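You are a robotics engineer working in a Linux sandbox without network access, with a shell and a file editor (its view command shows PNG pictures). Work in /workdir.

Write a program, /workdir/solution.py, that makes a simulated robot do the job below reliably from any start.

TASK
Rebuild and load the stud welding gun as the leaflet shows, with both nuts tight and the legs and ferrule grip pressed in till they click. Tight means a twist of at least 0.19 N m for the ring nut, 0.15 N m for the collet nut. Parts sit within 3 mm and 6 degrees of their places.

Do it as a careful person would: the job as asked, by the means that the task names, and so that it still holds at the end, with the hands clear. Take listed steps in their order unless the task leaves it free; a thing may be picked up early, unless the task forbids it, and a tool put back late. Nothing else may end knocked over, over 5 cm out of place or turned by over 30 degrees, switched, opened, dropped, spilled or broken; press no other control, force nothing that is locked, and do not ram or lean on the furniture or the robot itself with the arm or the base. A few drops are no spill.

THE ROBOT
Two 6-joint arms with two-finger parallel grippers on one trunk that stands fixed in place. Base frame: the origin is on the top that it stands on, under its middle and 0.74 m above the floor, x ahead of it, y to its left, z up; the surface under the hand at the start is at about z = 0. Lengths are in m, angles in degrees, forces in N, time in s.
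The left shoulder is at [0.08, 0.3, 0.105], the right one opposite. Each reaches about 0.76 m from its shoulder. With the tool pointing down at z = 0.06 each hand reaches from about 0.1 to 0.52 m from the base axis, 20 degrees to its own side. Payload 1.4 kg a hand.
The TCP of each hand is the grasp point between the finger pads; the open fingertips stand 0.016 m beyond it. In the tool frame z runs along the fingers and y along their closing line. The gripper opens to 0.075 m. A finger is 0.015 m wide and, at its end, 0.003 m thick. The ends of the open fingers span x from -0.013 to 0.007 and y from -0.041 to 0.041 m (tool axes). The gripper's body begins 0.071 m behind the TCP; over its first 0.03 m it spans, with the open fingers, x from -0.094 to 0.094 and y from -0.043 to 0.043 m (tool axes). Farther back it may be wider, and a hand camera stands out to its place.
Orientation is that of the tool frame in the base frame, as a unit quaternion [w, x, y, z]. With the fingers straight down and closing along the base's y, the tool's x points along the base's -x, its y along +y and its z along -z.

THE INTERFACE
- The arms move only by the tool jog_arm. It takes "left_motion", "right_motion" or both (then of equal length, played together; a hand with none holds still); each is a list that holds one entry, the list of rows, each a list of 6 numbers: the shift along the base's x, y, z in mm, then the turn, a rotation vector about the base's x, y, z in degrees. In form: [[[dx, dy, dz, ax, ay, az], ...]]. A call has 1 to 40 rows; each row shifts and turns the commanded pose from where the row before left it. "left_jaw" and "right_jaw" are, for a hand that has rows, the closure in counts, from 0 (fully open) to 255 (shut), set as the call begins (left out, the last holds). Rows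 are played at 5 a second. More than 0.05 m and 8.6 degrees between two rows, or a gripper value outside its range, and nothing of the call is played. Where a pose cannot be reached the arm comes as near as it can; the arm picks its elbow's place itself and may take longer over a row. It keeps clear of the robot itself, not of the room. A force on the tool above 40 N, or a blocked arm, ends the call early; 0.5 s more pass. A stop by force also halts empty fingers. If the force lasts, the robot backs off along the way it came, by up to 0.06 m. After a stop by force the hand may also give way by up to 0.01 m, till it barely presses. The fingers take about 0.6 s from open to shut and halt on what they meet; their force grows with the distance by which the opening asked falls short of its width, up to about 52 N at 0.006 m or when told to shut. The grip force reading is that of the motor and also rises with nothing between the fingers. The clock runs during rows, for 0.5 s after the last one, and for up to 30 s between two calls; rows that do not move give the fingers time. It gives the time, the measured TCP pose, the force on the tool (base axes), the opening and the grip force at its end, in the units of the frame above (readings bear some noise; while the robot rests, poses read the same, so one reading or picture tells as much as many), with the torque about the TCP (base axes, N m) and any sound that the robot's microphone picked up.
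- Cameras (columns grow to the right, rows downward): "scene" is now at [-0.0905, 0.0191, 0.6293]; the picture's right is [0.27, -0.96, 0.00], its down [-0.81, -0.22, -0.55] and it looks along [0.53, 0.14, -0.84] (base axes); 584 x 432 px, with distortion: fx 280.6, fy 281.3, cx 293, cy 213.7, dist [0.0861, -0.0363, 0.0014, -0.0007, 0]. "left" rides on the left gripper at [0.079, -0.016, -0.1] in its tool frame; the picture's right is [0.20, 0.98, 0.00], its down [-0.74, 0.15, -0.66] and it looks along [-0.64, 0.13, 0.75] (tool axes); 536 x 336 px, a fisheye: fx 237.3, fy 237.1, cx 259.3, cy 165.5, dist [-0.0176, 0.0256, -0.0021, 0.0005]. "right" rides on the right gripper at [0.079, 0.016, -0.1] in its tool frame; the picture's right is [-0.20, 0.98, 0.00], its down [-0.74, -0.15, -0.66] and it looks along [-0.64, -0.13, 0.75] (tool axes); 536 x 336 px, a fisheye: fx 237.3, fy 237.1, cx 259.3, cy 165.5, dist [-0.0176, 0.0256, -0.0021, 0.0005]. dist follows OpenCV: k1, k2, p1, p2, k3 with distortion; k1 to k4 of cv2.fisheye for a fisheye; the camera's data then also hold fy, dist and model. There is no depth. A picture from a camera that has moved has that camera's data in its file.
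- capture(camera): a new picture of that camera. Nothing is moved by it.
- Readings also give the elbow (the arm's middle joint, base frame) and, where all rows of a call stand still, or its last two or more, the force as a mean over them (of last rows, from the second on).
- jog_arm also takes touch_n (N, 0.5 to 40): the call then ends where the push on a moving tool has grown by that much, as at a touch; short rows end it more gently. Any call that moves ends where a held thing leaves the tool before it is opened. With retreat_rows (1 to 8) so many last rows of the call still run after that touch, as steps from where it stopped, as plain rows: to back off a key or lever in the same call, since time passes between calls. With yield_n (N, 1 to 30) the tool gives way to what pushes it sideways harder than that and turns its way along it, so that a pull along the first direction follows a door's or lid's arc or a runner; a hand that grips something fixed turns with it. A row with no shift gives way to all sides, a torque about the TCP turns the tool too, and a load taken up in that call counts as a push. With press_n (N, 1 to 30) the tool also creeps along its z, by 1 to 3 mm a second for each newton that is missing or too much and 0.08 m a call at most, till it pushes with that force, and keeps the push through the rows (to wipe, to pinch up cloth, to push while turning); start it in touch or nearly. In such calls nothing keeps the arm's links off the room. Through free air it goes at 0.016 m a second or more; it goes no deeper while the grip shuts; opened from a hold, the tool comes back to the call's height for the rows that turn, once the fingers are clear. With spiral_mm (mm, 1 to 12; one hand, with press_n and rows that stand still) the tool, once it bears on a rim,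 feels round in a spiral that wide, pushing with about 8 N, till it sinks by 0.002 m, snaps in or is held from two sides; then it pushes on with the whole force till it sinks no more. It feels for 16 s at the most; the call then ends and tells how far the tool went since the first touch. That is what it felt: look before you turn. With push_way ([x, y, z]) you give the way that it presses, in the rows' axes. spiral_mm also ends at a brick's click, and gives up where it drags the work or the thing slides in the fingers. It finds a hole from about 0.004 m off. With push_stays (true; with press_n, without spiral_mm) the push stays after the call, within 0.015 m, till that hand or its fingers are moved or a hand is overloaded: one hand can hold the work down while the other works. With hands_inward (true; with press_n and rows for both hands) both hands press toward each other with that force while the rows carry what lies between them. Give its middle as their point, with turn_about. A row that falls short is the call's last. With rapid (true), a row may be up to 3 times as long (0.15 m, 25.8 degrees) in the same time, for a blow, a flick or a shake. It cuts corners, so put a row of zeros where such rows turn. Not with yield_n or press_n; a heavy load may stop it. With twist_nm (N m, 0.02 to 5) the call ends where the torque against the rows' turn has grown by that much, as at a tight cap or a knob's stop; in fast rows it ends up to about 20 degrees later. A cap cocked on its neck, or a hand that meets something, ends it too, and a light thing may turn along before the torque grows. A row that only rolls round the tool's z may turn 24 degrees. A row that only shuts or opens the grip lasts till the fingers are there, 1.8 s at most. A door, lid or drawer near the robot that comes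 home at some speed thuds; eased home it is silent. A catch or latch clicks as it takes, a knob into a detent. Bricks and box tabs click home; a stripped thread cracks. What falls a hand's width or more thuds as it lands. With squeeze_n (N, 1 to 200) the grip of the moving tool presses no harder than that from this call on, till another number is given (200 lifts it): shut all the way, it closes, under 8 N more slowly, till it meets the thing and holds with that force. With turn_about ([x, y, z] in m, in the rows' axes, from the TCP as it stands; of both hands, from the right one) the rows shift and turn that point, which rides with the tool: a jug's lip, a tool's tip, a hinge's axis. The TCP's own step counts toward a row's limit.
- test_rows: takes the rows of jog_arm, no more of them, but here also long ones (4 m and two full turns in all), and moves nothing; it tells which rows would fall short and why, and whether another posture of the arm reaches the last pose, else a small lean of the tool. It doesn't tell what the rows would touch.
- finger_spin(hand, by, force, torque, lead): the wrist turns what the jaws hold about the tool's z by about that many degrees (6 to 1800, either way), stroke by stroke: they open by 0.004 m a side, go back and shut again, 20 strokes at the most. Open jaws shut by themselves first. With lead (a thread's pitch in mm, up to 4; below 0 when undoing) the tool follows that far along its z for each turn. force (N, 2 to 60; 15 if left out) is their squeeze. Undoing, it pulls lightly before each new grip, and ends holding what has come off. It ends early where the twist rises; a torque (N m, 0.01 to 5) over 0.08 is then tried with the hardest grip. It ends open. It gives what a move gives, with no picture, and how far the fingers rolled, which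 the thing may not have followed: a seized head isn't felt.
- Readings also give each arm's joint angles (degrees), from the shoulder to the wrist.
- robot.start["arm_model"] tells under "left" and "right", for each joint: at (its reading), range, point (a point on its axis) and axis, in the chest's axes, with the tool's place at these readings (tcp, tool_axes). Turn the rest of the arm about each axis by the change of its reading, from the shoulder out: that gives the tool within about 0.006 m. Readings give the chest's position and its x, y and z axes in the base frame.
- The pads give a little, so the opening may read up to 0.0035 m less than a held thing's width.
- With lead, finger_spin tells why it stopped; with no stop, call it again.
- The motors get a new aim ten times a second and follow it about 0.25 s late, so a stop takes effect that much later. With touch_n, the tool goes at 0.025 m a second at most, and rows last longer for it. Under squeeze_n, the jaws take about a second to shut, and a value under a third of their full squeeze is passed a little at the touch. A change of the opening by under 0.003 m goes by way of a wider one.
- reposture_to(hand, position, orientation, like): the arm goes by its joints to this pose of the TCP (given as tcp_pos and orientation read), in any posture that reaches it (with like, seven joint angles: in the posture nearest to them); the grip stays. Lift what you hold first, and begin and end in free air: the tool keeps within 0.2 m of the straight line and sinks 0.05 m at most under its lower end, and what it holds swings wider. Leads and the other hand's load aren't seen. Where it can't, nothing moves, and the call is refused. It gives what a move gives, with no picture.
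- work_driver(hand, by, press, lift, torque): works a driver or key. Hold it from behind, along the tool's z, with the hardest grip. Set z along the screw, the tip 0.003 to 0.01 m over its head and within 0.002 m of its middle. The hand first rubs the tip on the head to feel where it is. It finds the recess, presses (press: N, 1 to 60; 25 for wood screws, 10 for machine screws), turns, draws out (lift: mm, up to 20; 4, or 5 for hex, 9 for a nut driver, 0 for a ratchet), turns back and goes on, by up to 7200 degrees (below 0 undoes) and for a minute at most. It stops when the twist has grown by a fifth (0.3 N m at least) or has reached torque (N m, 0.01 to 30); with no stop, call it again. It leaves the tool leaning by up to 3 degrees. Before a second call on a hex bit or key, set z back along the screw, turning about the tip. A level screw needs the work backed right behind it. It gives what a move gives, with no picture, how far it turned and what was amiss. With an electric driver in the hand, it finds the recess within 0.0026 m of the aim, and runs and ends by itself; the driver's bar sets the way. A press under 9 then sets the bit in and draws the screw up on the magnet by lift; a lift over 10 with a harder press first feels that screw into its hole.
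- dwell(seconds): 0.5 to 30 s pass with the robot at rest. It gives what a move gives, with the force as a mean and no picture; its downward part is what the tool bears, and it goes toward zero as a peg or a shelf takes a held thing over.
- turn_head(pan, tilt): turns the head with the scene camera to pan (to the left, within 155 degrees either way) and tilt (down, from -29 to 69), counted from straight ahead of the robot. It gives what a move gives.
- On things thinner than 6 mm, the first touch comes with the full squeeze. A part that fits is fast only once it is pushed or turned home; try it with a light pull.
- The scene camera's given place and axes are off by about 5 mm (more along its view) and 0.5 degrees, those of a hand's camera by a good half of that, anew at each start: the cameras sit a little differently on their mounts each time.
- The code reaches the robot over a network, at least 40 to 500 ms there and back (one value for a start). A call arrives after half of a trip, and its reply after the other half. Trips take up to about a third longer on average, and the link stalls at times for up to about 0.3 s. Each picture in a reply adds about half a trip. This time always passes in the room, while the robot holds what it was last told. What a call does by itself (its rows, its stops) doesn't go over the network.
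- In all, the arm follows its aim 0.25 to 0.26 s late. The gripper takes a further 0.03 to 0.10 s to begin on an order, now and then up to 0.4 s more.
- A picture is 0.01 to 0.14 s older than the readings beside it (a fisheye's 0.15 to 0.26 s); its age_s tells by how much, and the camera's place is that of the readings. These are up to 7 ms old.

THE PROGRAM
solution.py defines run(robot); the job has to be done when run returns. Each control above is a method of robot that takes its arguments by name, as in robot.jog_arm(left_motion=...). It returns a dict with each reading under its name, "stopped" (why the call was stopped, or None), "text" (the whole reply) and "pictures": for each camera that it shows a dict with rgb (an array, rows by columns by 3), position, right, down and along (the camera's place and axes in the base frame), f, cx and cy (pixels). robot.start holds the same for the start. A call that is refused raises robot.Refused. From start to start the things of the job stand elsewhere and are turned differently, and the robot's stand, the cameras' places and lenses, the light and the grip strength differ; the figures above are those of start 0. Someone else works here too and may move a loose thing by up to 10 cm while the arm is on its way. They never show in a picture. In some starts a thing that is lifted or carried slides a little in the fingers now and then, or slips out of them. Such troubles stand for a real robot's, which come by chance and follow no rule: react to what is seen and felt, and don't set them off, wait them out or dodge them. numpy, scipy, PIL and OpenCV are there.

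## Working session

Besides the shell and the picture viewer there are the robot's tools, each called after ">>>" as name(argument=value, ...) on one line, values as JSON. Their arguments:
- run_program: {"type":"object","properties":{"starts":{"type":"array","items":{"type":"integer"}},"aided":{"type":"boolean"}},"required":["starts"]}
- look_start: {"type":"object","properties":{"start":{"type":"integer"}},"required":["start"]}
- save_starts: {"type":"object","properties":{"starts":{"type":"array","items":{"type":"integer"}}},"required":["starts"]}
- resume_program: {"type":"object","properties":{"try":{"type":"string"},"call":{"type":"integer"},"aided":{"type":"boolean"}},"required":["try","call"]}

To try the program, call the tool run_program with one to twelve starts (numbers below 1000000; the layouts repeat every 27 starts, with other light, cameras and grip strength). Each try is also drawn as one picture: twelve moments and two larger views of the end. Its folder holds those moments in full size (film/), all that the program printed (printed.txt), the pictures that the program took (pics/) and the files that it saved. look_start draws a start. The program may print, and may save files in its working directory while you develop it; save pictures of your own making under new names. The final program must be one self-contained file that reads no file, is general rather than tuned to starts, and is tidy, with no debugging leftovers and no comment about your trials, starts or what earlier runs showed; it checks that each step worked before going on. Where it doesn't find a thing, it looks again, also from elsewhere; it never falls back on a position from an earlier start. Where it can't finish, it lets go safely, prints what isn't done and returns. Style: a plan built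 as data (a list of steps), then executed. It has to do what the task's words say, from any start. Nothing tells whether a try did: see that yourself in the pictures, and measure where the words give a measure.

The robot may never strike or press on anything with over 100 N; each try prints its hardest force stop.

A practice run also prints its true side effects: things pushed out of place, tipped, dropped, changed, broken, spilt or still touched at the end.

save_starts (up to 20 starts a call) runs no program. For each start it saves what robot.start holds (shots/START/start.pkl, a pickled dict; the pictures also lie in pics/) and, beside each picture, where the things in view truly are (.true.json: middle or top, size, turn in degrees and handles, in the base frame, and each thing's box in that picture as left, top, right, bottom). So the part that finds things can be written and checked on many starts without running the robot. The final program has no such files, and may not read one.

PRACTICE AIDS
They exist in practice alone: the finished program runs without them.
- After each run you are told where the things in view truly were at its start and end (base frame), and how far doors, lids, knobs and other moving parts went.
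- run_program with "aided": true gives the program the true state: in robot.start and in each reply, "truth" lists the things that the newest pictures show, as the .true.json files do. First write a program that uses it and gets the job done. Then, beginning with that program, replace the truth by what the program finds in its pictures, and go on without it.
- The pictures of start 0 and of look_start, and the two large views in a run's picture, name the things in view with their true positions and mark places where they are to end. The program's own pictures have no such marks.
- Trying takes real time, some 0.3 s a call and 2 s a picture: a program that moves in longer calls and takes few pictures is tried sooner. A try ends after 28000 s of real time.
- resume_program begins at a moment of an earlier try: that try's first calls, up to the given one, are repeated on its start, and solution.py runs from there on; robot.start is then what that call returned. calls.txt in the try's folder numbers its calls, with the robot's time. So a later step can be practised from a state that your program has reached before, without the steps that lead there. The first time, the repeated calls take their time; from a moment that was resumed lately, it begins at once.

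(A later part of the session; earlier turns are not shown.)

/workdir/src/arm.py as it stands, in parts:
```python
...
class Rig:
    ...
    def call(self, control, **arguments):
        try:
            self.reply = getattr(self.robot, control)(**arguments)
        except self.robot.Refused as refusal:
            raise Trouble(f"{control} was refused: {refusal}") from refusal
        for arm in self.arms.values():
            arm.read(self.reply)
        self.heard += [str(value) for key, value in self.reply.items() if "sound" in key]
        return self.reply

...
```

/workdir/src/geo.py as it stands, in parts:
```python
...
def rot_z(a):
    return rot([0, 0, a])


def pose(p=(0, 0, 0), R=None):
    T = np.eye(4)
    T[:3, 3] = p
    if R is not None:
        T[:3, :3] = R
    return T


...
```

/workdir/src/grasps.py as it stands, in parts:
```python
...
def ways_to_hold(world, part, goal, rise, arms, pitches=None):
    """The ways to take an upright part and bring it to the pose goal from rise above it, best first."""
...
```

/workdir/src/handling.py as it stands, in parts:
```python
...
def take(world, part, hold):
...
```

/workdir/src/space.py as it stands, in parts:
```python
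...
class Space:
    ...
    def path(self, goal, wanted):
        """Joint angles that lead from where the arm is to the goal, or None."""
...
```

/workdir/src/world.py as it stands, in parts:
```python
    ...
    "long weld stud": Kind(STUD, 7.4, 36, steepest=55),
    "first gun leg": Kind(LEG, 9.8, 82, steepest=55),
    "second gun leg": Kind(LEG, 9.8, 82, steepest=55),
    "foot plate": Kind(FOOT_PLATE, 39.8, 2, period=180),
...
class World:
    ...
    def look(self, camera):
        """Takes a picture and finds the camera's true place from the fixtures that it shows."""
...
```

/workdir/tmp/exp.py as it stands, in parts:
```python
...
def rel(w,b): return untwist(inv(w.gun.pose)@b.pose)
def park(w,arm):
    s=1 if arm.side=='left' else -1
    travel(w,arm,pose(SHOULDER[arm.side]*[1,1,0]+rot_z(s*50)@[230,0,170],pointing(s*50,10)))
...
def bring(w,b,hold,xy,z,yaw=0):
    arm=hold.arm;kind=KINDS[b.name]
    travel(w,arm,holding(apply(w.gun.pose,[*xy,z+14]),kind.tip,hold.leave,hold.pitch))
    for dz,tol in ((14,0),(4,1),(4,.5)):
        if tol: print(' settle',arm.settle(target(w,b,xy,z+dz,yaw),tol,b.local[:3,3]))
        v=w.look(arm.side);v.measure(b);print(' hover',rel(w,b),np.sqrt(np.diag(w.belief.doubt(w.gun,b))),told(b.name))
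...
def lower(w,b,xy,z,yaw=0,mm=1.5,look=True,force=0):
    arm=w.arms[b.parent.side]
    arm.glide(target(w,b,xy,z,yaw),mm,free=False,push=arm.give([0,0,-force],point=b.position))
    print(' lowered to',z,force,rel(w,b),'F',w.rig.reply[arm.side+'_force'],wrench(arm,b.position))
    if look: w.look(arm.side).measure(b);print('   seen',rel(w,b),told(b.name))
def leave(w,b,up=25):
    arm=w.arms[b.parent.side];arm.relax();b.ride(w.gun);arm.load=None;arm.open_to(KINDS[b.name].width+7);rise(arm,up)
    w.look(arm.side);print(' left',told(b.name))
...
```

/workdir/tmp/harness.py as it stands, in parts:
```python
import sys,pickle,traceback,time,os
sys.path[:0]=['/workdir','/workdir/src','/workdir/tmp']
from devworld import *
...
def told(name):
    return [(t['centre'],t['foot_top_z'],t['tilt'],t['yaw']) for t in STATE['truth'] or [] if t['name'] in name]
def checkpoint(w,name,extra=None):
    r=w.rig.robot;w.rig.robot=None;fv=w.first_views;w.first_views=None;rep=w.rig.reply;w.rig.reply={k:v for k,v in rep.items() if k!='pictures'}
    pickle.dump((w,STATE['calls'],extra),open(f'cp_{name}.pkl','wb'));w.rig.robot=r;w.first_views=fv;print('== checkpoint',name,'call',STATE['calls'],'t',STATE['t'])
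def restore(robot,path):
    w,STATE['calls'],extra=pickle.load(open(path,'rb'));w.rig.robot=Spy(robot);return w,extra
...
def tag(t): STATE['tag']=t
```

>>> resume_program(try="018_start14", call=328, aided=true)

```text
start 14: the program ran to its end; ended at 702 s after 115 calls; force stops 0; side effects: sg nut is still touched; picture: runs/019_start14/film.png
truly, at the start (base frame, m): plunge spring middle [0.152, 0.125, 0.011], turned 104.0 degrees; gun piston middle [0.226, 0.306, 0.029], turned -44.0 degrees; dust bellows middle [0.328, 0.258, 0.011], turned -129.0 degrees; stud collet middle [0.329, -0.117, 0.019], turned -42.0 degrees; long weld stud middle [0.38, -0.145, 0.029], turned -90.0 degrees; foot plate middle [0.232, -0.088, 0.006], turned -7.0 degrees; ceramic ferrule middle [0.185, -0.023, 0.008], turned -165.0 degrees; ring nut middle [0.24, 0.252, 0.008], turned -91.0 degrees; collet nut middle [0.232, 0.466, 0.008], turned 163.0 degrees; gun leg middle [0.38, -0.195, 0.063], turned -90.0 degrees; gun leg middle [0.38, -0.245, 0.063], turned -90.0 degrees; ferrule grip middle [0.3, -0.347, 0.01], turned -8.0 degrees; leaflet middle [0.556, 0.392, 0.133], turned -75.0 degrees
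truly, at the end (base frame, m): gun piston middle [0.33, 0.1, 0.141], turned -93.0 degrees; dust bellows middle [0.33, 0.1, 0.142], turned -176.0 degrees; stud collet middle [0.33, 0.101, 0.173], turned -24.0 degrees; long weld stud middle [0.38, -0.145, 0.029], turned -90.0 degrees; foot plate middle [0.232, -0.088, 0.006], turned -7.0 degrees; ceramic ferrule middle [0.185, -0.023, 0.008], turned -165.0 degrees; ring nut middle [0.33, 0.1, 0.123], turned -141.0 degrees; collet nut middle [0.33, 0.101, 0.166], turned 67.0 degrees; gun leg middle [0.38, -0.195, 0.063], turned -90.0 degrees; gun leg middle [0.38, -0.245, 0.063], turned -90.0 degrees; ferrule grip middle [0.3, -0.347, 0.01], turned -8.0 degrees; leaflet middle [0.556, 0.392, 0.133], turned -75.0 degrees
158, 0.175], 1, 82.0)] []
6 yaw 26.27 F [-0.5, -0.3, 0.5] T [0.11, 0.01, 0.25] Tz -0.36 [ 0.01  0.03  0.01 -0.24 -0.53 -1.95] 25.9 53.2 [([0.158, 0.175], 1, 80.0)] []
8 yaw 24.23 F [-1.1, 0.6, 0.0] T [0.12, 0.03, 0.26] Tz -0.35 [ 0.   -0.03  0.06 -0.28 -0.57 -1.91] 25.9 53.0 [([0.158, 0.175], 1, 78.0)] []
10 yaw 22.16 F [0.6, -1.5, 1.2] T [0.14, -0.04, 0.29] Tz -0.34 [-0.1   0.04 -0.02 -0.16 -0.61 -1.87] 25.9 52.7 [([0.158, 0.175], 1, 76.0)] []
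12 yaw 20.69 F [-1.5, -1.2, -0.4] T [0.12, -0.05, 0.33] Tz -0.42 [ 0.03 -0.04  0.03 -0.22 -0.62 -2.34] 25.9 52.6 [([0.158, 0.175], 1, 74.0)] []
14 yaw 18.97 F [-1.7, 0.2, 0.5] T [0.1, -0.02, 0.32] Tz -0.47 [ 0.06 -0.05  0.03 -0.23 -0.74 -2.59] 25.9 52.7 [([0.158, 0.175], 1, 73.0)] []
16 yaw 16.81 F [-0.9, -0.3, -0.5] T [0.11, -0.01, 0.31] Tz -0.43 [-0.01 -0.06  0.08 -0.22 -0.68 -2.37] 25.9 52.8 [([0.158, 0.175], 1, 71.0)] []
== checkpoint cnut_tight call 421 t 680.1
18 yaw 14.71 F [-0.8, 0.0, -0.9] T [0.08, 0.0, 0.31] Tz -0.43 [-0.03 -0.11  0.13 -0.22 -0.69 -2.37] 25.9 52.5 [([0.158, 0.175], 1, 68.0)] []
20 yaw 13.37 F [-1.5, 0.3, 0.6] T [0.11, -0.05, 0.42] Tz -0.53 [-0.04 -0.12  0.15 -0.19 -0.71 -2.95] 25.9 53.2 [([0.158, 0.175], 1, 68.0)] []
22 yaw 11.26 F [-0.3, -0.6, 0.0] T [0.05, -0.02, 0.38] Tz -0.52 [-0.01 -0.06  0.08 -0.17 -0.77 -2.87] 26.0 52.5 [([0.158, 0.175], 1, 68.0)] []
24 yaw 8.78 F [0.5, -0.8, 0.0] T [0.09, 0.03, 0.25] Tz -0.43 [-0.03 -0.05  0.02 -0.03 -0.59 -2.39] 25.9 53.0 [([0.158, 0.175], 1, 68.0)] []
26 yaw 6.75 F [0.6, -0.4, -0.8] T [0.08, 0.01, 0.27] Tz -0.41 [-0.12 -0.07  0.04  0.07 -0.49 -2.3 ] 25.9 52.8 [([0.158, 0.175], 1, 68.0)] []
28 yaw 4.26 F [-0.3, -0.7, -0.4] T [0.05, 0.01, 0.22] Tz -0.32 [-0.11 -0.02 -0.02  0.05 -0.29 -1.84] 25.6 53.2 [([0.158, 0.175], 0, 68.0)] []
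30 yaw 1.42 F [1.1, -0.4, 1.2] T [0.01, 0.01, 0.12] Tz -0.19 [-0.04 -0.01 -0.08  0.   -0.17 -1.07] 25.2 53.1 [([0.158, 0.175], 0, 68.0)] []
34 yaw -1.24 F [-1.6, 0.3, 0.3] T [0.03, -0.05, 0.33] Tz -0.42 [-0.07  0.12 -0.24  0.21 -0.38 -2.31] 24.9 52.8 [([0.158, 0.174], 0, 68.0)] []
38 yaw -3.66 F [-1.3, -0.3, -0.5] T [0.1, -0.04, 0.56] Tz -0.71 [-0.06  0.27 -0.45  0.43 -0.81 -3.8 ] 24.9 52.6 [([0.158, 0.174], 0, 67.0)] []
42 yaw -6.17 F [-1.5, -0.1, 0.6] T [0.07, -0.09, 0.82] Tz -0.97 [-0.14  0.31 -0.47  0.65 -1.14 -5.22] 25.1 53.8 [([0.158, 0.175], 1, 67.0)] []
46 yaw -10.51 F [-3.0, 0.7, -0.2] T [0.12, -0.07, 0.75] Tz -0.93 [-0.13  0.26 -0.45  0.78 -1.01 -4.93] 25.7 52.8 [([0.158, 0.175], 1, 67.0)] []
real 177 s cpu 5 s
```

```bash
cd /workdir; cat runs/019*/printed.txt | cut -c1-200
```

```text
 turned -66.62349412078498 yaw -65.6 [  0.27   2.06 161.68] F [-2.5, 0.9, 0.7] T [0.08, -0.1, 0.05] Tz -0.22 [ 0.11  0.83  0.42  0.37 -0.95 -0.57][([0.161, 0.177], 0, 4.0)]
regrip 25.9 [ -0.07  -0.02 160.76  -0.01  -0.03  -2.37]
 turned -132.10722446164056 yaw -65.7 [ -0.27  -0.41 159.94] F [-1.3, 1.5, -0.4] T [0.0, -0.08, 0.08] Tz -0.11 [ 0.2   0.62  0.59  0.14 -0.69 -0.67][([0.161, 0.177], 1, -128.0)]
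regrip 26.0 [  -0.03   -0.01  160.03    0.03    0.01 -134.31]
 turned -132.29409038080448 yaw -65.7 [ -0.19  -0.3  159.5 ] F [-0.8, 0.1, 2.0] T [-0.02, -0.07, 0.08] Tz -0.09 [ 0.08  0.64  0.58  0.05 -0.46 -0.57][([0.16, 0.177], 1, 101.0)]
regrip 24.8 [ -0.06   0.04 159.74  -0.01  -0.01  93.76]
 turned -132.03447658710095 yaw -65.4 [ -0.31  -0.27 158.76] F [-2.5, 1.3, 0.6] T [0.01, -0.05, 0.06] Tz -0.06 [ 0.08  0.48  0.63 -0.07 -0.47 -0.75][([0.16, 0.176], 1, -29.0)]
regrip 25.9 [ -0.1    0.08 159.32  -0.01  -0.05 -38.01]
 turned -132.13748304538063 yaw -65.4 [  0.24  -0.27 158.71] F [-2.2, 1.4, 0.0] T [0.04, -0.07, 0.03] Tz 0.07 [-0.08  0.4   0.84 -0.23 -0.26 -0.61][([0.159, 0.176], 1, -160.0)]
regrip 25.4 [  -0.07    0.03  159.03    0.04   -0.04 -170.05]
 turned -132.51916620546183 yaw -65.8 [ -0.31  -0.03 158.71] F [-2.6, 0.8, -0.4] T [-0.01, -0.05, 0.04] Tz -0.20 [-0.02  0.87  0.33  0.14 -0.29 -0.44][([0.159, 0.175], 0, 68.0)]
regrip 25.1 [ -0.02  -0.03 158.71  -0.01  -0.01  57.41]
 turned -132.37457668255678 yaw -65.8 [ -0.25  -0.2  157.9 ] F [-1.7, -0.1, -0.2] T [0.02, -0.07, 0.07] Tz -0.11 [ 0.1   0.68  0.51 -0.03 -0.44 -0.55][([0.159, 0.175], 1, -64.0)]
regrip 26.0 [ -0.05   0.02 158.27   0.02  -0.03 -75.07]
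 turned -132.00170829417368 yaw -65.5 [ -0.57   0.69 157.61] F [-2.1, 1.6, 0.2] T [0.01, -0.03, 0.07] Tz -0.51 [ 0.1   1.21 -0.17  0.42 -0.66 -0.75][([0.158, 0.175], 1, 165.0)]
regrip 25.3 [ -0.01  -0.05 157.85  -0.02  -0.01 153.23]
  ! 393 pictures stopped in row 15 (left hand): the torque grew by the amount asked; the commanded pose is now the measured one {}
 turned -132.15636200786352 yaw -15.9 [  0.87  -0.37 157.75] F [0.3, 0.5, 0.4] T [-0.02, 0.03, -0.01] Tz -0.06 [-0.08  0.02 -0.54  0.62 -0.14  0.09][([0.158, 0.174], 0, 83.0)]
regrip 25.9 [ -0.03   0.1  158.04  -0.02   0.02  70.84]
0 yaw 30.23 F [0.3, 0.3, 0.2] T [0.01, 0.02, 0.0] Tz -0.00 [ 0.01 -0.01 -0.01 -0.   -0.1  -0.  ] 25.9 53.0 [([0.158, 0.175], 1, 84.0)] []
2 yaw 28.92 F [-0.1, -0.7, 0.2] T [0.01, -0.02, 0.07] Tz -0.12 [ 0.04 -0.01  0.03 -0.15 -0.23 -0.64] 25.9 52.2 [([0.158, 0.175], 1, 83.0)] []
4 yaw 27.98 F [0.1, 1.3, -0.1] T [0.09, 0.02, 0.21] Tz -0.30 [ 0.07 -0.01  0.03 -0.25 -0.52 -1.62] 25.9 52.4 [([0.158, 0.175], 1, 82.0)] []
6 yaw 26.27 F [-0.5, -0.3, 0.5] T [0.11, 0.01, 0.25] Tz -0.36 [ 0.01  0.03  0.01 -0.24 -0.53 -1.95] 25.9 53.2 [([0.158, 0.175], 1, 80.0)] []
8 yaw 24.23 F [-1.1, 0.6, 0.0] T [0.12, 0.03, 0.26] Tz -0.35 [ 0.   -0.03  0.06 -0.28 -0.57 -1.91] 25.9 53.0 [([0.158, 0.175], 1, 78.0)] []
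10 yaw 22.16 F [0.6, -1.5, 1.2] T [0.14, -0.04, 0.29] Tz -0.34 [-0.1   0.04 -0.02 -0.16 -0.61 -1.87] 25.9 52.7 [([0.158, 0.175], 1, 76.0)] []
12 yaw 20.69 F [-1.5, -1.2, -0.4] T [0.12, -0.05, 0.33] Tz -0.42 [ 0.03 -0.04  0.03 -0.22 -0.62 -2.34] 25.9 52.6 [([0.158, 0.175], 1, 74.0)] []
14 yaw 18.97 F [-1.7, 0.2, 0.5] T [0.1, -0.02, 0.32] Tz -0.47 [ 0.06 -0.05  0.03 -0.23 -0.74 -2.59] 25.9 52.7 [([0.158, 0.175], 1, 73.0)] []
16 yaw 16.81 F [-0.9, -0.3, -0.5] T [0.11, -0.01, 0.31] Tz -0.43 [-0.01 -0.06  0.08 -0.22 -0.68 -2.37] 25.9 52.8 [([0.158, 0.175], 1, 71.0)] []
== checkpoint cnut_tight call 421 t 680.1
18 yaw 14.71 F [-0.8, 0.0, -0.9] T [0.08, 0.0, 0.31] Tz -0.43 [-0.03 -0.11  0.13 -0.22 -0.69 -2.37] 25.9 52.5 [([0.158, 0.175], 1, 68.0)] []
20 yaw 13.37 F [-1.5, 0.3, 0.6] T [0.11, -0.05, 0.42] Tz -0.53 [-0.04 -0.12  0.15 -0.19 -0.71 -2.95] 25.9 53.2 [([0.158, 0.175], 1, 68.0)] []
22 yaw 11.26 F [-0.3, -0.6, 0.0] T [0.05, -0.02, 0.38] Tz -0.52 [-0.01 -0.06  0.08 -0.17 -0.77 -2.87] 26.0 52.5 [([0.158, 0.175], 1, 68.0)] []
24 yaw 8.78 F [0.5, -0.8, 0.0] T [0.09, 0.03, 0.25] Tz -0.43 [-0.03 -0.05  0.02 -0.03 -0.59 -2.39] 25.9 53.0 [([0.158, 0.175], 1, 68.0)] []
26 yaw 6.75 F [0.6, -0.4, -0.8] T [0.08, 0.01, 0.27] Tz -0.41 [-0.12 -0.07  0.04  0.07 -0.49 -2.3 ] 25.9 52.8 [([0.158, 0.175], 1, 68.0)] []
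28 yaw 4.26 F [-0.3, -0.7, -0.4] T [0.05, 0.01, 0.22] Tz -0.32 [-0.11 -0.02 -0.02  0.05 -0.29 -1.84] 25.6 53.2 [([0.158, 0.175], 0, 68.0)] []
30 yaw 1.42 F [1.1, -0.4, 1.2] T [0.01, 0.01, 0.12] Tz -0.19 [-0.04 -0.01 -0.08  0.   -0.17 -1.07] 25.2 53.1 [([0.158, 0.175], 0, 68.0)] []
34 yaw -1.24 F [-1.6, 0.3, 0.3] T [0.03, -0.05, 0.33] Tz -0.42 [-0.07  0.12 -0.24  0.21 -0.38 -2.31] 24.9 52.8 [([0.158, 0.174], 0, 68.0)] []
38 yaw -3.66 F [-1.3, -0.3, -0.5] T [0.1, -0.04, 0.56] Tz -0.71 [-0.06  0.27 -0.45  0.43 -0.81 -3.8 ] 24.9 52.6 [([0.158, 0.174], 0, 67.0)] []
42 yaw -6.17 F [-1.5, -0.1, 0.6] T [0.07, -0.09, 0.82] Tz -0.97 [-0.14  0.31 -0.47  0.65 -1.14 -5.22] 25.1 53.8 [([0.158, 0.175], 1, 67.0)] []
46 yaw -10.51 F [-3.0, 0.7, -0.2] T [0.12, -0.07, 0.75] Tz -0.93 [-0.13  0.26 -0.45  0.78 -1.01 -4.93] 25.7 52.8 [([0.158, 0.175], 1, 67.0)] []
real 177 s cpu 5 s
```

```bash
cd /workdir; cat > solution.py <<'E'
import sys
sys.path[:0]=['/workdir/tmp']
from exp import *
@guarded
def run(robot):
    w,_=restore(robot,'/workdir/runs/019_start14/cp_cnut_tight.pkl')
    L,R=w.arms['left'],w.arms['right']
    b=w.parts['collet nut'];leave(w,b,45);b.put(pose([0,0,158]),FIXED,w.gun);park(w,L)
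    for name,xy,z,zs in (('long weld stud',(0,0),192,(186,180,175,170,166,163,160)),('first gun leg',(0,46),114,(108,104,100,96,92))):
        b=w.parts[name];tag(name)
        holds=ways_to_hold(w,b,w.gun.pose@pose([*xy,z-6]),20,[R]);print([(h.pitch,round(h.cost,1)) for h in holds]);hold=holds[0];print(name,hold.arm.side,hold.pitch,hold.take,hold.leave)
        take(w,b,hold);print(' taken',hold.arm.width,told(name));bring(w,b,hold,xy,z)
        for zz in zs: lower(w,b,xy,zz,mm=2)
        if 'leg' in name: break
        leave(w,b,25)
        z=told(name)[0][1][0]*1000;b.put(pose([0,0,z]),FIXED,w.gun)
        checkpoint(w,name.split()[-1])
    checkpoint(w,'leg_down')
    z=rel(w,b)[2]
    for f in (8,12,16,20,24,28,32): lower(w,b,xy,rel(w,b)[2]-1,force=f);print(w.rig.heard)
E
```

```text
(no output)
```

>>> resume_program(try="019_start14", call=421, aided=true)

```text
start 14: the program ran to its end; ended at 811 s after 91 calls; force stops 0; side effects: sg leg0 is still touched; picture: runs/020_start14/film.png
truly, at the start (base frame, m): plunge spring middle [0.152, 0.125, 0.011], turned 104.0 degrees; gun piston middle [0.226, 0.306, 0.029], turned -44.0 degrees; dust bellows middle [0.328, 0.258, 0.011], turned -129.0 degrees; stud collet middle [0.329, -0.117, 0.019], turned -42.0 degrees; long weld stud middle [0.38, -0.145, 0.029], turned -90.0 degrees; foot plate middle [0.232, -0.088, 0.006], turned -7.0 degrees; ceramic ferrule middle [0.185, -0.023, 0.008], turned -165.0 degrees; ring nut middle [0.24, 0.252, 0.008], turned -91.0 degrees; collet nut middle [0.232, 0.466, 0.008], turned 163.0 degrees; gun leg middle [0.38, -0.195, 0.063], turned -90.0 degrees; gun leg middle [0.38, -0.245, 0.063], turned -90.0 degrees; ferrule grip middle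 [0.3, -0.347, 0.01], turned -8.0 degrees; leaflet middle [0.556, 0.392, 0.133], turned -75.0 degrees
truly, at the end (base frame, m): gun piston middle [0.33, 0.1, 0.141], turned -90.0 degrees; dust bellows middle [0.33, 0.1, 0.142], turned -177.0 degrees; stud collet middle [0.33, 0.1, 0.173], turned -23.0 degrees; long weld stud middle [0.33, 0.101, 0.198], turned -11.0 degrees; foot plate middle [0.232, -0.088, 0.006], turned -7.0 degrees; ceramic ferrule middle [0.185, -0.023, 0.008], turned -165.0 degrees; ring nut middle [0.33, 0.1, 0.123], turned -141.0 degrees; collet nut middle [0.33, 0.1, 0.166], turned 73.0 degrees; gun leg middle [0.33, 0.146, 0.149], turned -59.0 degrees; gun leg middle [0.38, -0.245, 0.063], turned -90.0 degrees; ferrule grip middle [0.3, -0.347, 0.01], turned -8.0 degrees; leaflet middle [0.556, 0.392, 0.133], turned -75.0 degrees
 [0.9, 4.0, 1.2] [-0.25 -0.94  0.01  0.26 -0.18  0.07]
   seen [-0.93 45.75 92.66 -0.   -0.03 30.92] [([0.33, 0.146, 0.15], [0.091, 0.209], 1, -59.0), ([0.38, -0.245, 0.063], [0.004, 0.122], 0, -90.0)]
== checkpoint leg_down call 498 t 794.3
  ! 499 pictures  {'heard': 'snap'}
 lowered to 91.66309700531674 8 [-3.03 45.22 88.42 -0.45  0.64 31.15] F [-1.0, -3.2, 5.6] [ 3.33  7.89 -2.77 -2.84  1.54 -0.66]
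   seen [-3.03 45.24 88.42 -0.44  0.66 31.13] [([0.33, 0.146, 0.149], [0.09, 0.208], 0, -59.0), ([0.38, -0.245, 0.063], [0.004, 0.122], 0, -90.0)]
[]
 lowered to 87.41690297407578 12 [-2.94 45.93 87.2   0.07  0.49 31.29] F [1.2, 2.5, 10.5] [ -2.46  -8.07 -17.06   2.87  -1.67   0.71]
   seen [-2.94 45.94 87.2   0.07  0.53 31.27] [([0.33, 0.146, 0.149], [0.09, 0.208], 0, -59.0), ([0.38, -0.245, 0.063], [0.004, 0.122], 0, -90.0)]
[]
 lowered to 86.19744970902934 16 [-4.52 45.1  84.95  0.02  0.53 31.6 ] F [-1.2, -4.0, 10.1] [  2.93   6.68 -10.69  -2.5    1.33  -0.55]
   seen [-4.52 45.09 84.94  0.01  0.58 31.58] [([0.33, 0.146, 0.149], [0.09, 0.208], 0, -59.0), ([0.38, -0.245, 0.063], [0.004, 0.122], 0, -90.0)]
[]
 lowered to 83.94370094265047 20 [-4.51 43.26 80.96 -0.28  1.01 31.72] F [-1.7, -1.4, 20.8] [  3.22   5.26 -18.53  -1.76   0.93  -0.33]
   seen [-4.51 43.25 80.96 -0.29  1.04 31.7 ] [([0.33, 0.146, 0.149], [0.09, 0.208], 0, -59.0), ([0.38, -0.245, 0.063], [0.004, 0.122], 0, -90.0)]
[]
 lowered to 79.95664286464799 24 [-6.47 45.07 80.14  0.01  0.66 32.29] F [-1.7, 0.6, 23.4] [  1.35   2.02 -22.59  -0.67   0.27  -0.14]
   seen [-6.47 45.05 80.15 -0.    0.68 32.28] [([0.33, 0.146, 0.149], [0.09, 0.208], 0, -59.0), ([0.38, -0.245, 0.063], [0.004, 0.122], 0, -90.0)]
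[]
  ! 509 pictures stopped in row 5 (right hand): the arm was blocked; the commanded pose is now the measured one {}
 lowered to 79.15033626405183 28 [ 1.75 48.09 89.26  0.61 -1.14 31.64] F [0.0, 1.7, 6.3] [-1.17 -5.23 -5.66  2.01 -1.    0.55]
   seen [ 2.05 47.46 90.81  0.52 -1.15 31.56] [([0.33, 0.146, 0.149], [0.09, 0.208], 0, -59.0), ([0.38, -0.245, 0.063], [0.004, 0.122], 0, -90.0)]
[]
  ! 511 pictures stopped in row 7 (right hand): the arm was blocked; the commanded pose is now the measured one {}
 lowered to 89.81212845983337 32 [-1.39 45.72 90.21 -0.57  0.67 31.44] F [0.7, 1.9, 7.0] [ 0.33 -0.97 -2.56  0.42 -0.08  0.13]
   seen [-0.74 45.01 90.53 -0.6   0.58 31.3 ] [([0.33, 0.146, 0.149], [0.09, 0.208], 0, -59.0), ([0.38, -0.245, 0.063], [0.004, 0.122], 0, -90.0)]
[]
real 101 s cpu 4 s
```

```bash
cd /workdir; cat runs/020*/printed.txt | cut -c1-230
```

```text
 left [([0.33, 0.1, 0.166], [0.158, 0.174], 0, 71.0)]
[(np.int64(40), np.float64(12.1)), (np.int64(35), np.float64(12.4)), (np.int64(45), np.float64(13.2)), (np.int64(50), np.float64(14.9)), (np.int64(55), np.float64(17.8))]
long weld stud right 40 -23.994022618430584 55.948407030146775
 taken 6.7 [([0.379, -0.146, 0.066], [0.041, 0.091], 1, -90.0)]
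 hover [ -0.37  -4.57 206.51   0.14  -1.04  79.57] [0.92 0.48 0.65 0.37 0.64 0.35] [([0.33, 0.097, 0.231], [0.206, 0.256], 1, -11.0)]
 settle False
 hover [ -0.68   0.15 193.48  -0.47   0.25  79.79] [0.77 0.35 0.5  0.34 0.58 0.34] [([0.33, 0.103, 0.217], [0.192, 0.243], 1, -11.0)]
 settle True
 hover [ -0.44   0.16 195.04  -0.53   0.24  79.69] [0.72 0.32 0.45 0.32 0.55 0.33] [([0.331, 0.102, 0.219], [0.194, 0.245], 1, -11.0)]
 lowered to 186 0 [ -0.65   0.41 186.46  -0.5    0.17  79.74] F [2.9, 3.1, 2.0] [-13.74 -21.73 -22.74   8.2   -5.32   0.06]
   seen [ -0.63   0.31 186.19  -0.53   0.24  79.69] [([0.331, 0.102, 0.21], [0.185, 0.236], 1, -11.0)]
 lowered to 180 0 [ -0.71   0.05 180.79  -0.46   0.09  79.69] F [1.1, 3.4, 1.4] [-10.65 -17.19 -17.47   6.44  -4.15   0.09]
   seen [ -0.82   0.02 180.67  -0.48   0.11  79.63] [([0.33, 0.102, 0.205], [0.18, 0.23], 1, -11.0)]
 lowered to 175 0 [ -0.92  -0.62 175.12  -0.47   0.18  79.61] F [1.8, 1.9, 1.8] [ -8.11 -12.97 -12.7    4.82  -3.15   0.06]
   seen [ -1.05  -0.39 175.19  -0.47   0.17  79.61] [([0.33, 0.102, 0.199], [0.174, 0.225], 1, -11.0)]
 lowered to 170 0 [ -0.6   -0.15 173.89  -0.27  -0.43  79.59] F [0.6, 2.3, 3.0] [ -7.28 -11.38 -12.25   4.34  -2.9    0.03]
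   seen [ -0.82  -0.09 173.82  -0.28  -0.4   79.57] [([0.33, 0.102, 0.198], [0.173, 0.223], 1, -11.0)]
 lowered to 166 0 [ -0.38   0.84 173.62  -0.21  -1.11  79.55] F [0.4, 2.4, 2.7] [ -6.62 -11.2  -12.87   4.34  -2.78   0.09]
   seen [ -0.22   0.69 173.72  -0.25  -1.09  79.49] [([0.331, 0.102, 0.198], [0.173, 0.224], 1, -11.0)]
 lowered to 163 0 [  0.78   1.55 172.95  -0.06  -1.37  79.46] F [0.7, 0.6, 5.9] [ -5.16  -9.37 -15.6    4.21  -2.56   0.11]
   seen [  0.74   1.79 173.28  -0.06  -1.41  79.44] [([0.331, 0.103, 0.198], [0.173, 0.224], 1, -11.0)]
 lowered to 160 0 [  0.84   2.59 173.08   0.23  -2.01  79.5 ] F [-0.6, 0.0, 5.4] [ -3.45  -5.41 -12.85   2.86  -1.89   0.01]
   seen [  1.     2.49 173.39   0.19  -2.1   79.44] [([0.331, 0.103, 0.198], [0.173, 0.224], 1, -11.0)]
 left [([0.33, 0.101, 0.198], [0.173, 0.223], 0, -11.0)]
== checkpoint stud call 465 t 745.9
[(np.int64(40), np.float64(12.1)), (np.int64(45), np.float64(13.8)), (np.int64(50), np.float64(15.4)), (np.int64(55), np.float64(17.7))]
first gun leg right 40 -1.674703339271467 28.794179425854814
 taken 8.9 [([0.377, -0.197, 0.098], [0.039, 0.157], 1, -90.0), ([0.38, -0.245, 0.063], [0.004, 0.122], 0, -90.0)]
 hover [ -5.68  42.7  117.01  -1.09   1.76  30.66] [0.45 0.26 0.35 0.2  0.39 0.35] [([0.326, 0.145, 0.175], [0.116, 0.234], 2, -59.0), ([0.38, -0.245, 0.063], [0.004, 0.122], 0, -90.0)]
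 settle True
 hover [ -0.53  45.18 117.72  -0.57  -0.02  30.89] [0.37 0.19 0.28 0.18 0.36 0.34] [([0.331, 0.146, 0.175], [0.116, 0.234], 1, -59.0), ([0.38, -0.245, 0.063], [0.004, 0.122], 0, -90.0)]
 settle False
 hover [ -0.57  45.28 114.85  -0.63   0.35  30.84] [0.33 0.18 0.25 0.17 0.34 0.34] [([0.33, 0.146, 0.173], [0.114, 0.232], 1, -59.0), ([0.38, -0.245, 0.063], [0.004, 0.122], 0, -90.0)]
 lowered to 108 0 [ -0.43  46.47 114.74   0.16  -0.34  30.91] F [0.9, 3.6, 3.0] [-15.78 -41.59 -35.56  15.55  -9.35   3.71]
   seen [ -0.52  46.04 115.02   0.05  -0.18  30.87] [([0.33, 0.146, 0.173], [0.114, 0.232], 0, -59.0), ([0.38, -0.245, 0.063], [0.004, 0.122], 0, -90.0)]
 lowered to 104 0 [ -0.66  46.28 103.18  -0.07  -0.07  30.91] F [1.8, 4.7, 2.4] [ 1.58  3.59  4.19 -1.45  0.96 -0.32]
   seen [ -0.83  46.14 102.81  -0.09   0.04  30.91] [([0.33, 0.147, 0.16], [0.101, 0.219], 0, -59.0), ([0.38, -0.245, 0.063], [0.004, 0.122], 0, -90.0)]
 lowered to 100 0 [ -0.79  45.54 101.76  -0.17  -0.05  30.95] F [1.7, 3.2, 0.8] [ -5.21 -14.18 -10.63   5.17  -3.08   1.29]
   seen [ -0.73  45.42 101.76  -0.17   0.03  30.92] [([0.33, 0.146, 0.16], [0.101, 0.218], 0, -59.0), ([0.38, -0.245, 0.063], [0.004, 0.122], 0, -90.0)]
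 lowered to 96 0 [-0.95 45.63 95.74 -0.23  0.05 30.97] F [1.7, 2.6, 1.1] [-2.71 -7.49 -4.62  2.66 -1.51  0.66]
   seen [-0.91 45.44 95.7  -0.19  0.11 30.94] [([0.33, 0.146, 0.153], [0.094, 0.212], 0, -59.0), ([0.38, -0.245, 0.063], [0.004, 0.122], 0, -90.0)]
 lowered to 92 0 [-1.04 46.14 92.79  0.05 -0.07 30.99] F [0.9, 4.0, 1.2] [-0.25 -0.94  0.01  0.26 -0.18  0.07]
   seen [-0.93 45.75 92.66 -0.   -0.03 30.92] [([0.33, 0.146, 0.15], [0.091, 0.209], 1, -59.0), ([0.38, -0.245, 0.063], [0.004, 0.122], 0, -90.0)]
== checkpoint leg_down call 498 t 794.3
  ! 499 pictures  {'heard': 'snap'}
 lowered to 91.66309700531674 8 [-3.03 45.22 88.42 -0.45  0.64 31.15] F [-1.0, -3.2, 5.6] [ 3.33  7.89 -2.77 -2.84  1.54 -0.66]
   seen [-3.03 45.24 88.42 -0.44  0.66 31.13] [([0.33, 0.146, 0.149], [0.09, 0.208], 0, -59.0), ([0.38, -0.245, 0.063], [0.004, 0.122], 0, -90.0)]
[]
 lowered to 87.41690297407578 12 [-2.94 45.93 87.2   0.07  0.49 31.29] F [1.2, 2.5, 10.5] [ -2.46  -8.07 -17.06   2.87  -1.67   0.71]
   seen [-2.94 45.94 87.2   0.07  0.53 31.27] [([0.33, 0.146, 0.149], [0.09, 0.208], 0, -59.0), ([0.38, -0.245, 0.063], [0.004, 0.122], 0, -90.0)]
[]
 lowered to 86.19744970902934 16 [-4.52 45.1  84.95  0.02  0.53 31.6 ] F [-1.2, -4.0, 10.1] [  2.93   6.68 -10.69  -2.5    1.33  -0.55]
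   seen [-4.52 45.09 84.94  0.01  0.58 31.58] [([0.33, 0.146, 0.149], [0.09, 0.208], 0, -59.0), ([0.38, -0.245, 0.063], [0.004, 0.122], 0, -90.0)]
[]
 lowered to 83.94370094265047 20 [-4.51 43.26 80.96 -0.28  1.01 31.72] F [-1.7, -1.4, 20.8] [  3.22   5.26 -18.53  -1.76   0.93  -0.33]
   seen [-4.51 43.25 80.96 -0.29  1.04 31.7 ] [([0.33, 0.146, 0.149], [0.09, 0.208], 0, -59.0), ([0.38, -0.245, 0.063], [0.004, 0.122], 0, -90.0)]
[]
 lowered to 79.95664286464799 24 [-6.47 45.07 80.14  0.01  0.66 32.29] F [-1.7, 0.6, 23.4] [  1.35   2.02 -22.59  -0.67   0.27  -0.14]
   seen [-6.47 45.05 80.15 -0.    0.68 32.28] [([0.33, 0.146, 0.149], [0.09, 0.208], 0, -59.0), ([0.38, -0.245, 0.063], [0.004, 0.122], 0, -90.0)]
[]
  ! 509 pictures stopped in row 5 (right hand): the arm was blocked; the commanded pose is now the measured one {}
 lowered to 79.15033626405183 28 [ 1.75 48.09 89.26  0.61 -1.14 31.64] F [0.0, 1.7, 6.3] [-1.17 -5.23 -5.66  2.01 -1.    0.55]
   seen [ 2.05 47.46 90.81  0.52 -1.15 31.56] [([0.33, 0.146, 0.149], [0.09, 0.208], 0, -59.0), ([0.38, -0.245, 0.063], [0.004, 0.122], 0, -90.0)]
[]
  ! 511 pictures stopped in row 7 (right hand): the arm was blocked; the commanded pose is now the measured one {}
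 lowered to 89.81212845983337 32 [-1.39 45.72 90.21 -0.57  0.67 31.44] F [0.7, 1.9, 7.0] [ 0.33 -0.97 -2.56  0.42 -0.08  0.13]
   seen [-0.74 45.01 90.53 -0.6   0.58 31.3 ] [([0.33, 0.146, 0.149], [0.09, 0.208], 0, -59.0), ([0.38, -0.245, 0.063], [0.004, 0.122], 0, -90.0)]
[]
real 101 s cpu 4 s
```

```bash
cd /workdir; sed -i 's/if "sound" in key/if "heard" in key/' src/arm.py; cat > solution.py <<'E'
import sys
sys.path[:0]=['/workdir/tmp']
from exp import *
@guarded
def run(robot):
    w,_=restore(robot,'/workdir/runs/020_start14/cp_leg_down.pkl')
    L,R=w.arms['left'],w.arms['right']
    b=w.parts['first gun leg']
    for f in (0,2,4,6,8):
        lower(w,b,(0,46),89.5,force=f,look=False)
        if w.rig.heard: break
    print(w.rig.reply['text'].split('\n')[-3:]);w.rig.heard.clear()
    leave(w,b,25);b.put(pose([0,46,90]),FIXED,w.gun)
    for name,xy,z,zs in (('second gun leg',(0,-46),114,(108,104,100,94,91)),('foot plate',(0,0),223,(215,210,205,200,195,192,189)),('ferrule grip',(0,0),223,(215,208,203,199,196,193)),('ceramic ferrule',(0,0),223,(218,212,208,204,201))):
        b=w.parts[name];tag(name);yaw=90*(name=='foot plate')
        holds=ways_to_hold(w,b,w.gun.pose@pose([*xy,z-6],rot_z(yaw)),20,[R]);print([(h.pitch,round(h.cost,1)) for h in holds]);hold=holds[0];print(name,hold.arm.side,hold.pitch,hold.take,hold.leave)
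        take(w,b,hold);print(' taken',hold.arm.width,told(name));bring(w,b,hold,xy,z,yaw)
        checkpoint(w,name.split()[-1]+'_over')
        for zz in zs: lower(w,b,xy,zz,yaw,mm=2)
        if name in ('second gun leg','ferrule grip'):
            z=rel(w,b)[2]-1
            for f in (0,2,4,6,8,11,14,18):
                if w.rig.heard: break
                lower(w,b,xy,z,force=f,look=False)
            w.rig.heard.clear()
        leave(w,b,25)
        z=told(name)[-1][1][0]*1000 if 'leg' not in name else 90;b.put(pose([*xy,z],rot_z(yaw)),FIXED,w.gun)
        checkpoint(w,name.split()[-1])
    park(w,R);w.look('scene')
E
```

```text
(no output)
```

>>> resume_program(try="020_start14", call=498, aided=true)

```text
start 14: the program ran to its end; ended at 930 s after 91 calls; force stops 0; side effects: none; picture: runs/021_start14/film.png
truly, at the start (base frame, m): plunge spring middle [0.152, 0.125, 0.011], turned 104.0 degrees; gun piston middle [0.226, 0.306, 0.029], turned -44.0 degrees; dust bellows middle [0.328, 0.258, 0.011], turned -129.0 degrees; stud collet middle [0.329, -0.117, 0.019], turned -42.0 degrees; long weld stud middle [0.38, -0.145, 0.029], turned -90.0 degrees; foot plate middle [0.232, -0.088, 0.006], turned -7.0 degrees; ceramic ferrule middle [0.185, -0.023, 0.008], turned -165.0 degrees; ring nut middle [0.24, 0.252, 0.008], turned -91.0 degrees; collet nut middle [0.232, 0.466, 0.008], turned 163.0 degrees; gun leg middle [0.38, -0.195, 0.063], turned -90.0 degrees; gun leg middle [0.38, -0.245, 0.063], turned -90.0 degrees; ferrule grip middle [0.3, -0.347, 0.01], turned -8.0 degrees; leaflet middle [0.556, 0.392, 0.133], turned -75.0 degrees
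truly, at the end (base frame, m): gun piston middle [0.329, 0.1, 0.141], turned -90.0 degrees; dust bellows middle [0.33, 0.1, 0.142], turned -176.0 degrees; stud collet middle [0.329, 0.1, 0.173], turned -24.0 degrees; long weld stud middle [0.136, 0.534, 0.004], turned 133.0 degrees; foot plate middle [0.327, 0.1, 0.207], turned 87.0 degrees; ceramic ferrule middle [0.185, -0.023, 0.008], turned -165.0 degrees; ring nut middle [0.33, 0.1, 0.123], turned -141.0 degrees; collet nut middle [0.329, 0.1, 0.166], turned 73.0 degrees; gun leg middle [0.33, 0.146, 0.149], turned -58.0 degrees; gun leg middle [0.33, 0.054, 0.149], turned -37.0 degrees; ferrule grip middle [0.3, -0.347, 0.01], turned -8.0 degrees; leaflet middle [0.556, 0.392, 0.133], turned -75.0 degrees
13  90.06] [0.65 0.42 0.49 0.24 0.21 0.2 ] [([0.328, 0.1, 0.234], [0.228, 0.241], 1, 87.0)]
 settle False
 hover [ -0.25  -2.87 227.83  -0.88   0.27  89.65] [0.64 0.39 0.45 0.23 0.21 0.19] [([0.33, 0.099, 0.232], [0.225, 0.239], 2, 87.0)]
== checkpoint plate_over call 571 t 906.4
 lowered to 215 0 [ -1.75  -2.63 209.68  -0.27   1.57  89.95] F [1.6, 3.6, 2.1] [-10.45 -15.28 -15.12   5.34  -3.13  -0.52]
   seen [ -2.01  -2.87 209.2   -0.37   1.51  89.84] [([0.328, 0.099, 0.214], [0.207, 0.221], 2, 87.0)]
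 lowered to 210 0 [ -2.33  -1.5  207.4    0.25   1.15  90.28] F [1.9, 2.6, 2.8] [-13.57 -17.7  -18.96   6.3   -4.02  -0.78]
   seen [ -2.26  -1.44 207.27   0.18   0.91  90.23] [([0.328, 0.1, 0.212], [0.205, 0.219], 2, 87.0)]
 lowered to 205 0 [ -2.27  -1.29 206.92   0.23   0.39  90.14] F [1.3, 2.5, 3.7] [-14.05 -18.12 -20.92   6.59  -4.25  -0.88]
   seen [ -2.17  -1.19 207.     0.2    0.34  90.13] [([0.328, 0.1, 0.212], [0.205, 0.219], 2, 87.0)]
 lowered to 200 0 [ -1.72  -1.06 205.05   0.32  -0.11  90.1 ] F [1.9, 3.2, 5.5] [-15.71 -20.22 -23.99   7.42  -4.78  -0.97]
   seen [ -1.85  -0.88 205.23   0.3   -0.15  90.12] [([0.328, 0.1, 0.211], [0.201, 0.22], 4, 87.0)]
 lowered to 195 0 [ -1.76  -0.67 204.63   0.47  -0.88  90.25] F [0.6, 1.9, 4.4] [-14.81 -18.82 -23.89   7.1   -4.56  -0.97]
   seen [ -1.79  -0.65 204.8    0.42  -0.87  90.22] [([0.328, 0.1, 0.21], [0.201, 0.22], 4, 87.0)]
 lowered to 192 0 [ -2.04  -0.35 203.66   0.49  -1.29  90.27] F [-0.8, 0.2, 4.5] [ -8.96 -11.57 -18.1    4.73  -2.96  -0.64]
   seen [ -1.89  -0.22 204.06   0.44  -1.35  90.26] [([0.328, 0.101, 0.21], [0.2, 0.22], 5, 87.0)]
 lowered to 189 0 [ -1.67   0.33 201.44   0.53  -1.43  90.39] F [-0.7, -1.0, 6.5] [ -9.67 -12.71 -20.44   5.26  -3.23  -0.73]
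   seen [ -1.84   0.28 201.53   0.5   -1.42  90.39] [([0.328, 0.101, 0.207], [0.194, 0.221], 8, 87.0)]
 left [([0.327, 0.1, 0.207], [0.193, 0.221], 9, 87.0)]
== checkpoint plate call 589 t 929.9
[]
Traceback (most recent call last):
  File "/workdir/tmp/harness.py", line 55, in run
    try: f(robot)
         ~^^^^^^^
  File "solution.py", line 16, in run
    holds=ways_to_hold(w,b,w.gun.pose@pose([*xy,z-6],rot_z(yaw)),20,[R]);print([(h.pitch,round(h.cost,1)) for h in holds]);hold=holds[0];print(name,hold.arm.side,hold.pitch,hold.take,hold.leave)
                                                                                                                                ~~~~~^^^
IndexError: list index out of range

real 111 s cpu 5 s
```

```bash
cd /workdir; cat runs/021*/printed.txt | cut -c1-190 | grep -v "^   seen.*xxxx"
```

```text
 lowered to 89.5 0 [  1.41  47.58 111.61   1.45  -1.9   30.99] F [0.1, 0.3, 6.3] [ -0.8   -4.17 -12.34   2.39  -1.78   0.6 ]
 lowered to 89.5 2 [ 1.06 46.21 89.1  -0.03 -0.26 30.93] F [-1.0, -1.3, 0.6] [ 4.67 10.66  3.83 -3.72  2.35 -0.93]
 lowered to 89.5 4 [-0.9  47.29 88.74 -0.14 -0.05 31.19] F [-0.5, -1.7, 0.3] [ 4.13 11.68  3.69 -4.2   2.36 -1.11]
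  ! 502 pictures  {'heard': 'snap'}
 lowered to 89.5 6 [-0.4  44.73 87.91 -0.23  0.27 31.15] F [0.8, 2.8, 4.1] [ 1.03  0.85 -3.15 -0.55  0.56 -0.05]
['chest axes: [[1.0, 0.0, 0.0], [0.0, 1.0, 0.0], [0.0, 0.0, 1.0]]', 'head pan, tilt: [0.9, 51.8]', 'heard: snap']
 left [([0.33, 0.146, 0.149], [0.09, 0.208], 0, -58.0), ([0.38, -0.245, 0.063], [0.004, 0.122], 0, -90.0)]
[(np.int64(25), np.float64(5.2)), (np.int64(30), np.float64(5.9)), (np.int64(35), np.float64(7.0)), (np.int64(40), np.float64(8.3)), (np.int64(45), np.float64(10.0)), (np.int64(50), np.float
second gun leg right 25 9.85475074756262 62.74099183319336
 taken 9.299999999999999 [([0.33, 0.146, 0.149], [0.09, 0.208], 0, -58.0), ([0.38, -0.245, 0.099], [0.04, 0.158], 0, -90.0)]
 hover [ -1.77 -48.13 129.84  -0.58   0.14  52.66] [0.41 0.18 0.44 0.11 0.28 0.31] [([0.33, 0.146, 0.149], [0.09, 0.208], 0, -58.0), ([0.329, 0.053, 0.187], [0.128, 0.246], 1, -37.0)]
 settle False
 hover [ -0.4  -46.43 118.4   -0.48  -0.07  52.65] [0.35 0.15 0.38 0.09 0.25 0.31] [([0.33, 0.146, 0.149], [0.09, 0.208], 0, -58.0), ([0.33, 0.054, 0.176], [0.117, 0.235], 1, -37.0)]
 settle False
 hover [ -0.87 -46.8  115.5   -0.69   0.32  52.7 ] [0.31 0.13 0.34 0.08 0.23 0.31] [([0.33, 0.146, 0.149], [0.09, 0.208], 0, -58.0), ([0.329, 0.055, 0.173], [0.114, 0.232], 1, -37.0)]
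== checkpoint leg_over call 530 t 848.3
 lowered to 108 0 [  0.14 -46.73 107.14  -0.46   0.18  52.58] F [3.0, 2.6, 2.0] [-12.79 -16.84 -16.62   6.69  -4.81  -0.21]
   seen [ -0.86 -46.39 106.7   -0.53   0.33  52.69] [([0.33, 0.146, 0.149], [0.09, 0.208], 0, -58.0), ([0.329, 0.055, 0.164], [0.105, 0.223], 1, -37.0)]
 lowered to 104 0 [ -1.05 -46.66 102.9   -0.55   0.17  52.72] F [2.2, 2.7, 1.9] [ -8.99 -12.33 -11.44   4.85  -3.42  -0.16]
   seen [ -0.75 -46.73 102.64  -0.68   0.17  52.7 ] [([0.33, 0.146, 0.149], [0.09, 0.208], 0, -58.0), ([0.329, 0.054, 0.16], [0.101, 0.219], 1, -37.0)]
 lowered to 100 0 [ -0.47 -47.25  98.92  -0.49   0.1   52.61] F [1.3, 2.6, 0.6] [-5.36 -8.23 -6.81  3.21 -2.02 -0.05]
   seen [ -0.69 -46.8   99.02  -0.54   0.1   52.66] [([0.33, 0.146, 0.149], [0.09, 0.208], 0, -58.0), ([0.329, 0.054, 0.157], [0.098, 0.216], 1, -37.0)]
 lowered to 94 0 [ -0.82 -46.19  92.75  -0.59   0.21  52.73] F [2.9, 2.1, 1.5] [-11.45 -15.78 -14.03   6.21  -4.3   -0.21]
   seen [ -0.67 -46.52  92.52  -0.67   0.26  52.69] [([0.33, 0.146, 0.149], [0.09, 0.208], 0, -58.0), ([0.329, 0.054, 0.151], [0.092, 0.21], 1, -37.0)]
 lowered to 91 0 [ -0.42 -46.75  91.9   -0.58   0.07  52.65] F [1.9, 3.6, 2.3] [-13.08 -18.41 -17.33   7.33  -5.    -0.21]
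   seen [ -0.49 -46.51  91.98  -0.59   0.1   52.66] [([0.33, 0.146, 0.149], [0.09, 0.208], 0, -58.0), ([0.329, 0.054, 0.15], [0.091, 0.209], 1, -37.0)]
 lowered to 90.97929516736818 0 [ -0.84 -46.2   91.95  -0.53   0.06  52.71] F [2.6, 2.2, 2.0] [-13.38 -18.72 -17.66   7.46  -5.11  -0.24]
  ! 542 pictures  {'heard': 'snap'}
 lowered to 90.97929516736818 2 [ -0.09 -46.04  90.27  -0.11   0.    52.69] F [1.3, 0.2, 1.0] [-4.82 -6.65 -7.19  2.56 -1.78 -0.08]
 left [([0.33, 0.146, 0.149], [0.09, 0.208], 0, -58.0), ([0.33, 0.054, 0.149], [0.09, 0.208], 0, -37.0)]
== checkpoint leg call 546 t 866.0
[(np.int64(35), np.float64(12.5))]
foot plate right 35 -29.203069072354197 68.80799129765771
 taken 38.1 [([0.233, -0.087, 0.025], [0.02, 0.031], 0, -7.0)]
 hover [ -2.4   -5.49 249.1   -0.25  -2.37  90.29] [0.69 0.5  0.58 0.24 0.21 0.21] [([0.327, 0.096, 0.254], [0.247, 0.261], 3, 87.0)]
 settle False
 hover [ -1.94  -1.54 229.6   -0.17   0.13  90.06] [0.65 0.42 0.49 0.24 0.21 0.2 ] [([0.328, 0.1, 0.234], [0.228, 0.241], 1, 87.0)]
 settle False
 hover [ -0.25  -2.87 227.83  -0.88   0.27  89.65] [0.64 0.39 0.45 0.23 0.21 0.19] [([0.33, 0.099, 0.232], [0.225, 0.239], 2, 87.0)]
== checkpoint plate_over call 571 t 906.4
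 lowered to 215 0 [ -1.75  -2.63 209.68  -0.27   1.57  89.95] F [1.6, 3.6, 2.1] [-10.45 -15.28 -15.12   5.34  -3.13  -0.52]
   seen [ -2.01  -2.87 209.2   -0.37   1.51  89.84] [([0.328, 0.099, 0.214], [0.207, 0.221], 2, 87.0)]
 lowered to 210 0 [ -2.33  -1.5  207.4    0.25   1.15  90.28] F [1.9, 2.6, 2.8] [-13.57 -17.7  -18.96   6.3   -4.02  -0.78]
   seen [ -2.26  -1.44 207.27   0.18   0.91  90.23] [([0.328, 0.1, 0.212], [0.205, 0.219], 2, 87.0)]
 lowered to 205 0 [ -2.27  -1.29 206.92   0.23   0.39  90.14] F [1.3, 2.5, 3.7] [-14.05 -18.12 -20.92   6.59  -4.25  -0.88]
   seen [ -2.17  -1.19 207.     0.2    0.34  90.13] [([0.328, 0.1, 0.212], [0.205, 0.219], 2, 87.0)]
 lowered to 200 0 [ -1.72  -1.06 205.05   0.32  -0.11  90.1 ] F [1.9, 3.2, 5.5] [-15.71 -20.22 -23.99   7.42  -4.78  -0.97]
   seen [ -1.85  -0.88 205.23   0.3   -0.15  90.12] [([0.328, 0.1, 0.211], [0.201, 0.22], 4, 87.0)]
 lowered to 195 0 [ -1.76  -0.67 204.63   0.47  -0.88  90.25] F [0.6, 1.9, 4.4] [-14.81 -18.82 -23.89   7.1   -4.56  -0.97]
   seen [ -1.79  -0.65 204.8    0.42  -0.87  90.22] [([0.328, 0.1, 0.21], [0.201, 0.22], 4, 87.0)]
 lowered to 192 0 [ -2.04  -0.35 203.66   0.49  -1.29  90.27] F [-0.8, 0.2, 4.5] [ -8.96 -11.57 -18.1    4.73  -2.96  -0.64]
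   seen [ -1.89  -0.22 204.06   0.44  -1.35  90.26] [([0.328, 0.101, 0.21], [0.2, 0.22], 5, 87.0)]
 lowered to 189 0 [ -1.67   0.33 201.44   0.53  -1.43  90.39] F [-0.7, -1.0, 6.5] [ -9.67 -12.71 -20.44   5.26  -3.23  -0.73]
   seen [ -1.84   0.28 201.53   0.5   -1.42  90.39] [([0.328, 0.101, 0.207], [0.194, 0.221], 8, 87.0)]
 left [([0.327, 0.1, 0.207], [0.193, 0.221], 9, 87.0)]
== checkpoint plate call 589 t 929.9
[]
Traceback (most recent call last):
  File "/workdir/tmp/harness.py", line 55, in run
    try: f(robot)
         ~^^^^^^^
  File "solution.py", line 16, in run
    holds=ways_to_hold(w,b,w.gun.pose@pose([*xy,z-6],rot_z(yaw)),20,[R]);print([(h.pitch,round(h.cost,1)) for h in holds]);hold=holds[0];print(name,hold.arm.side,hold.pitch,hold.take,hold.le
                                                                                                                                ~~~~~^^^
IndexError: list index out of range

real 111 s cpu 5 s
```

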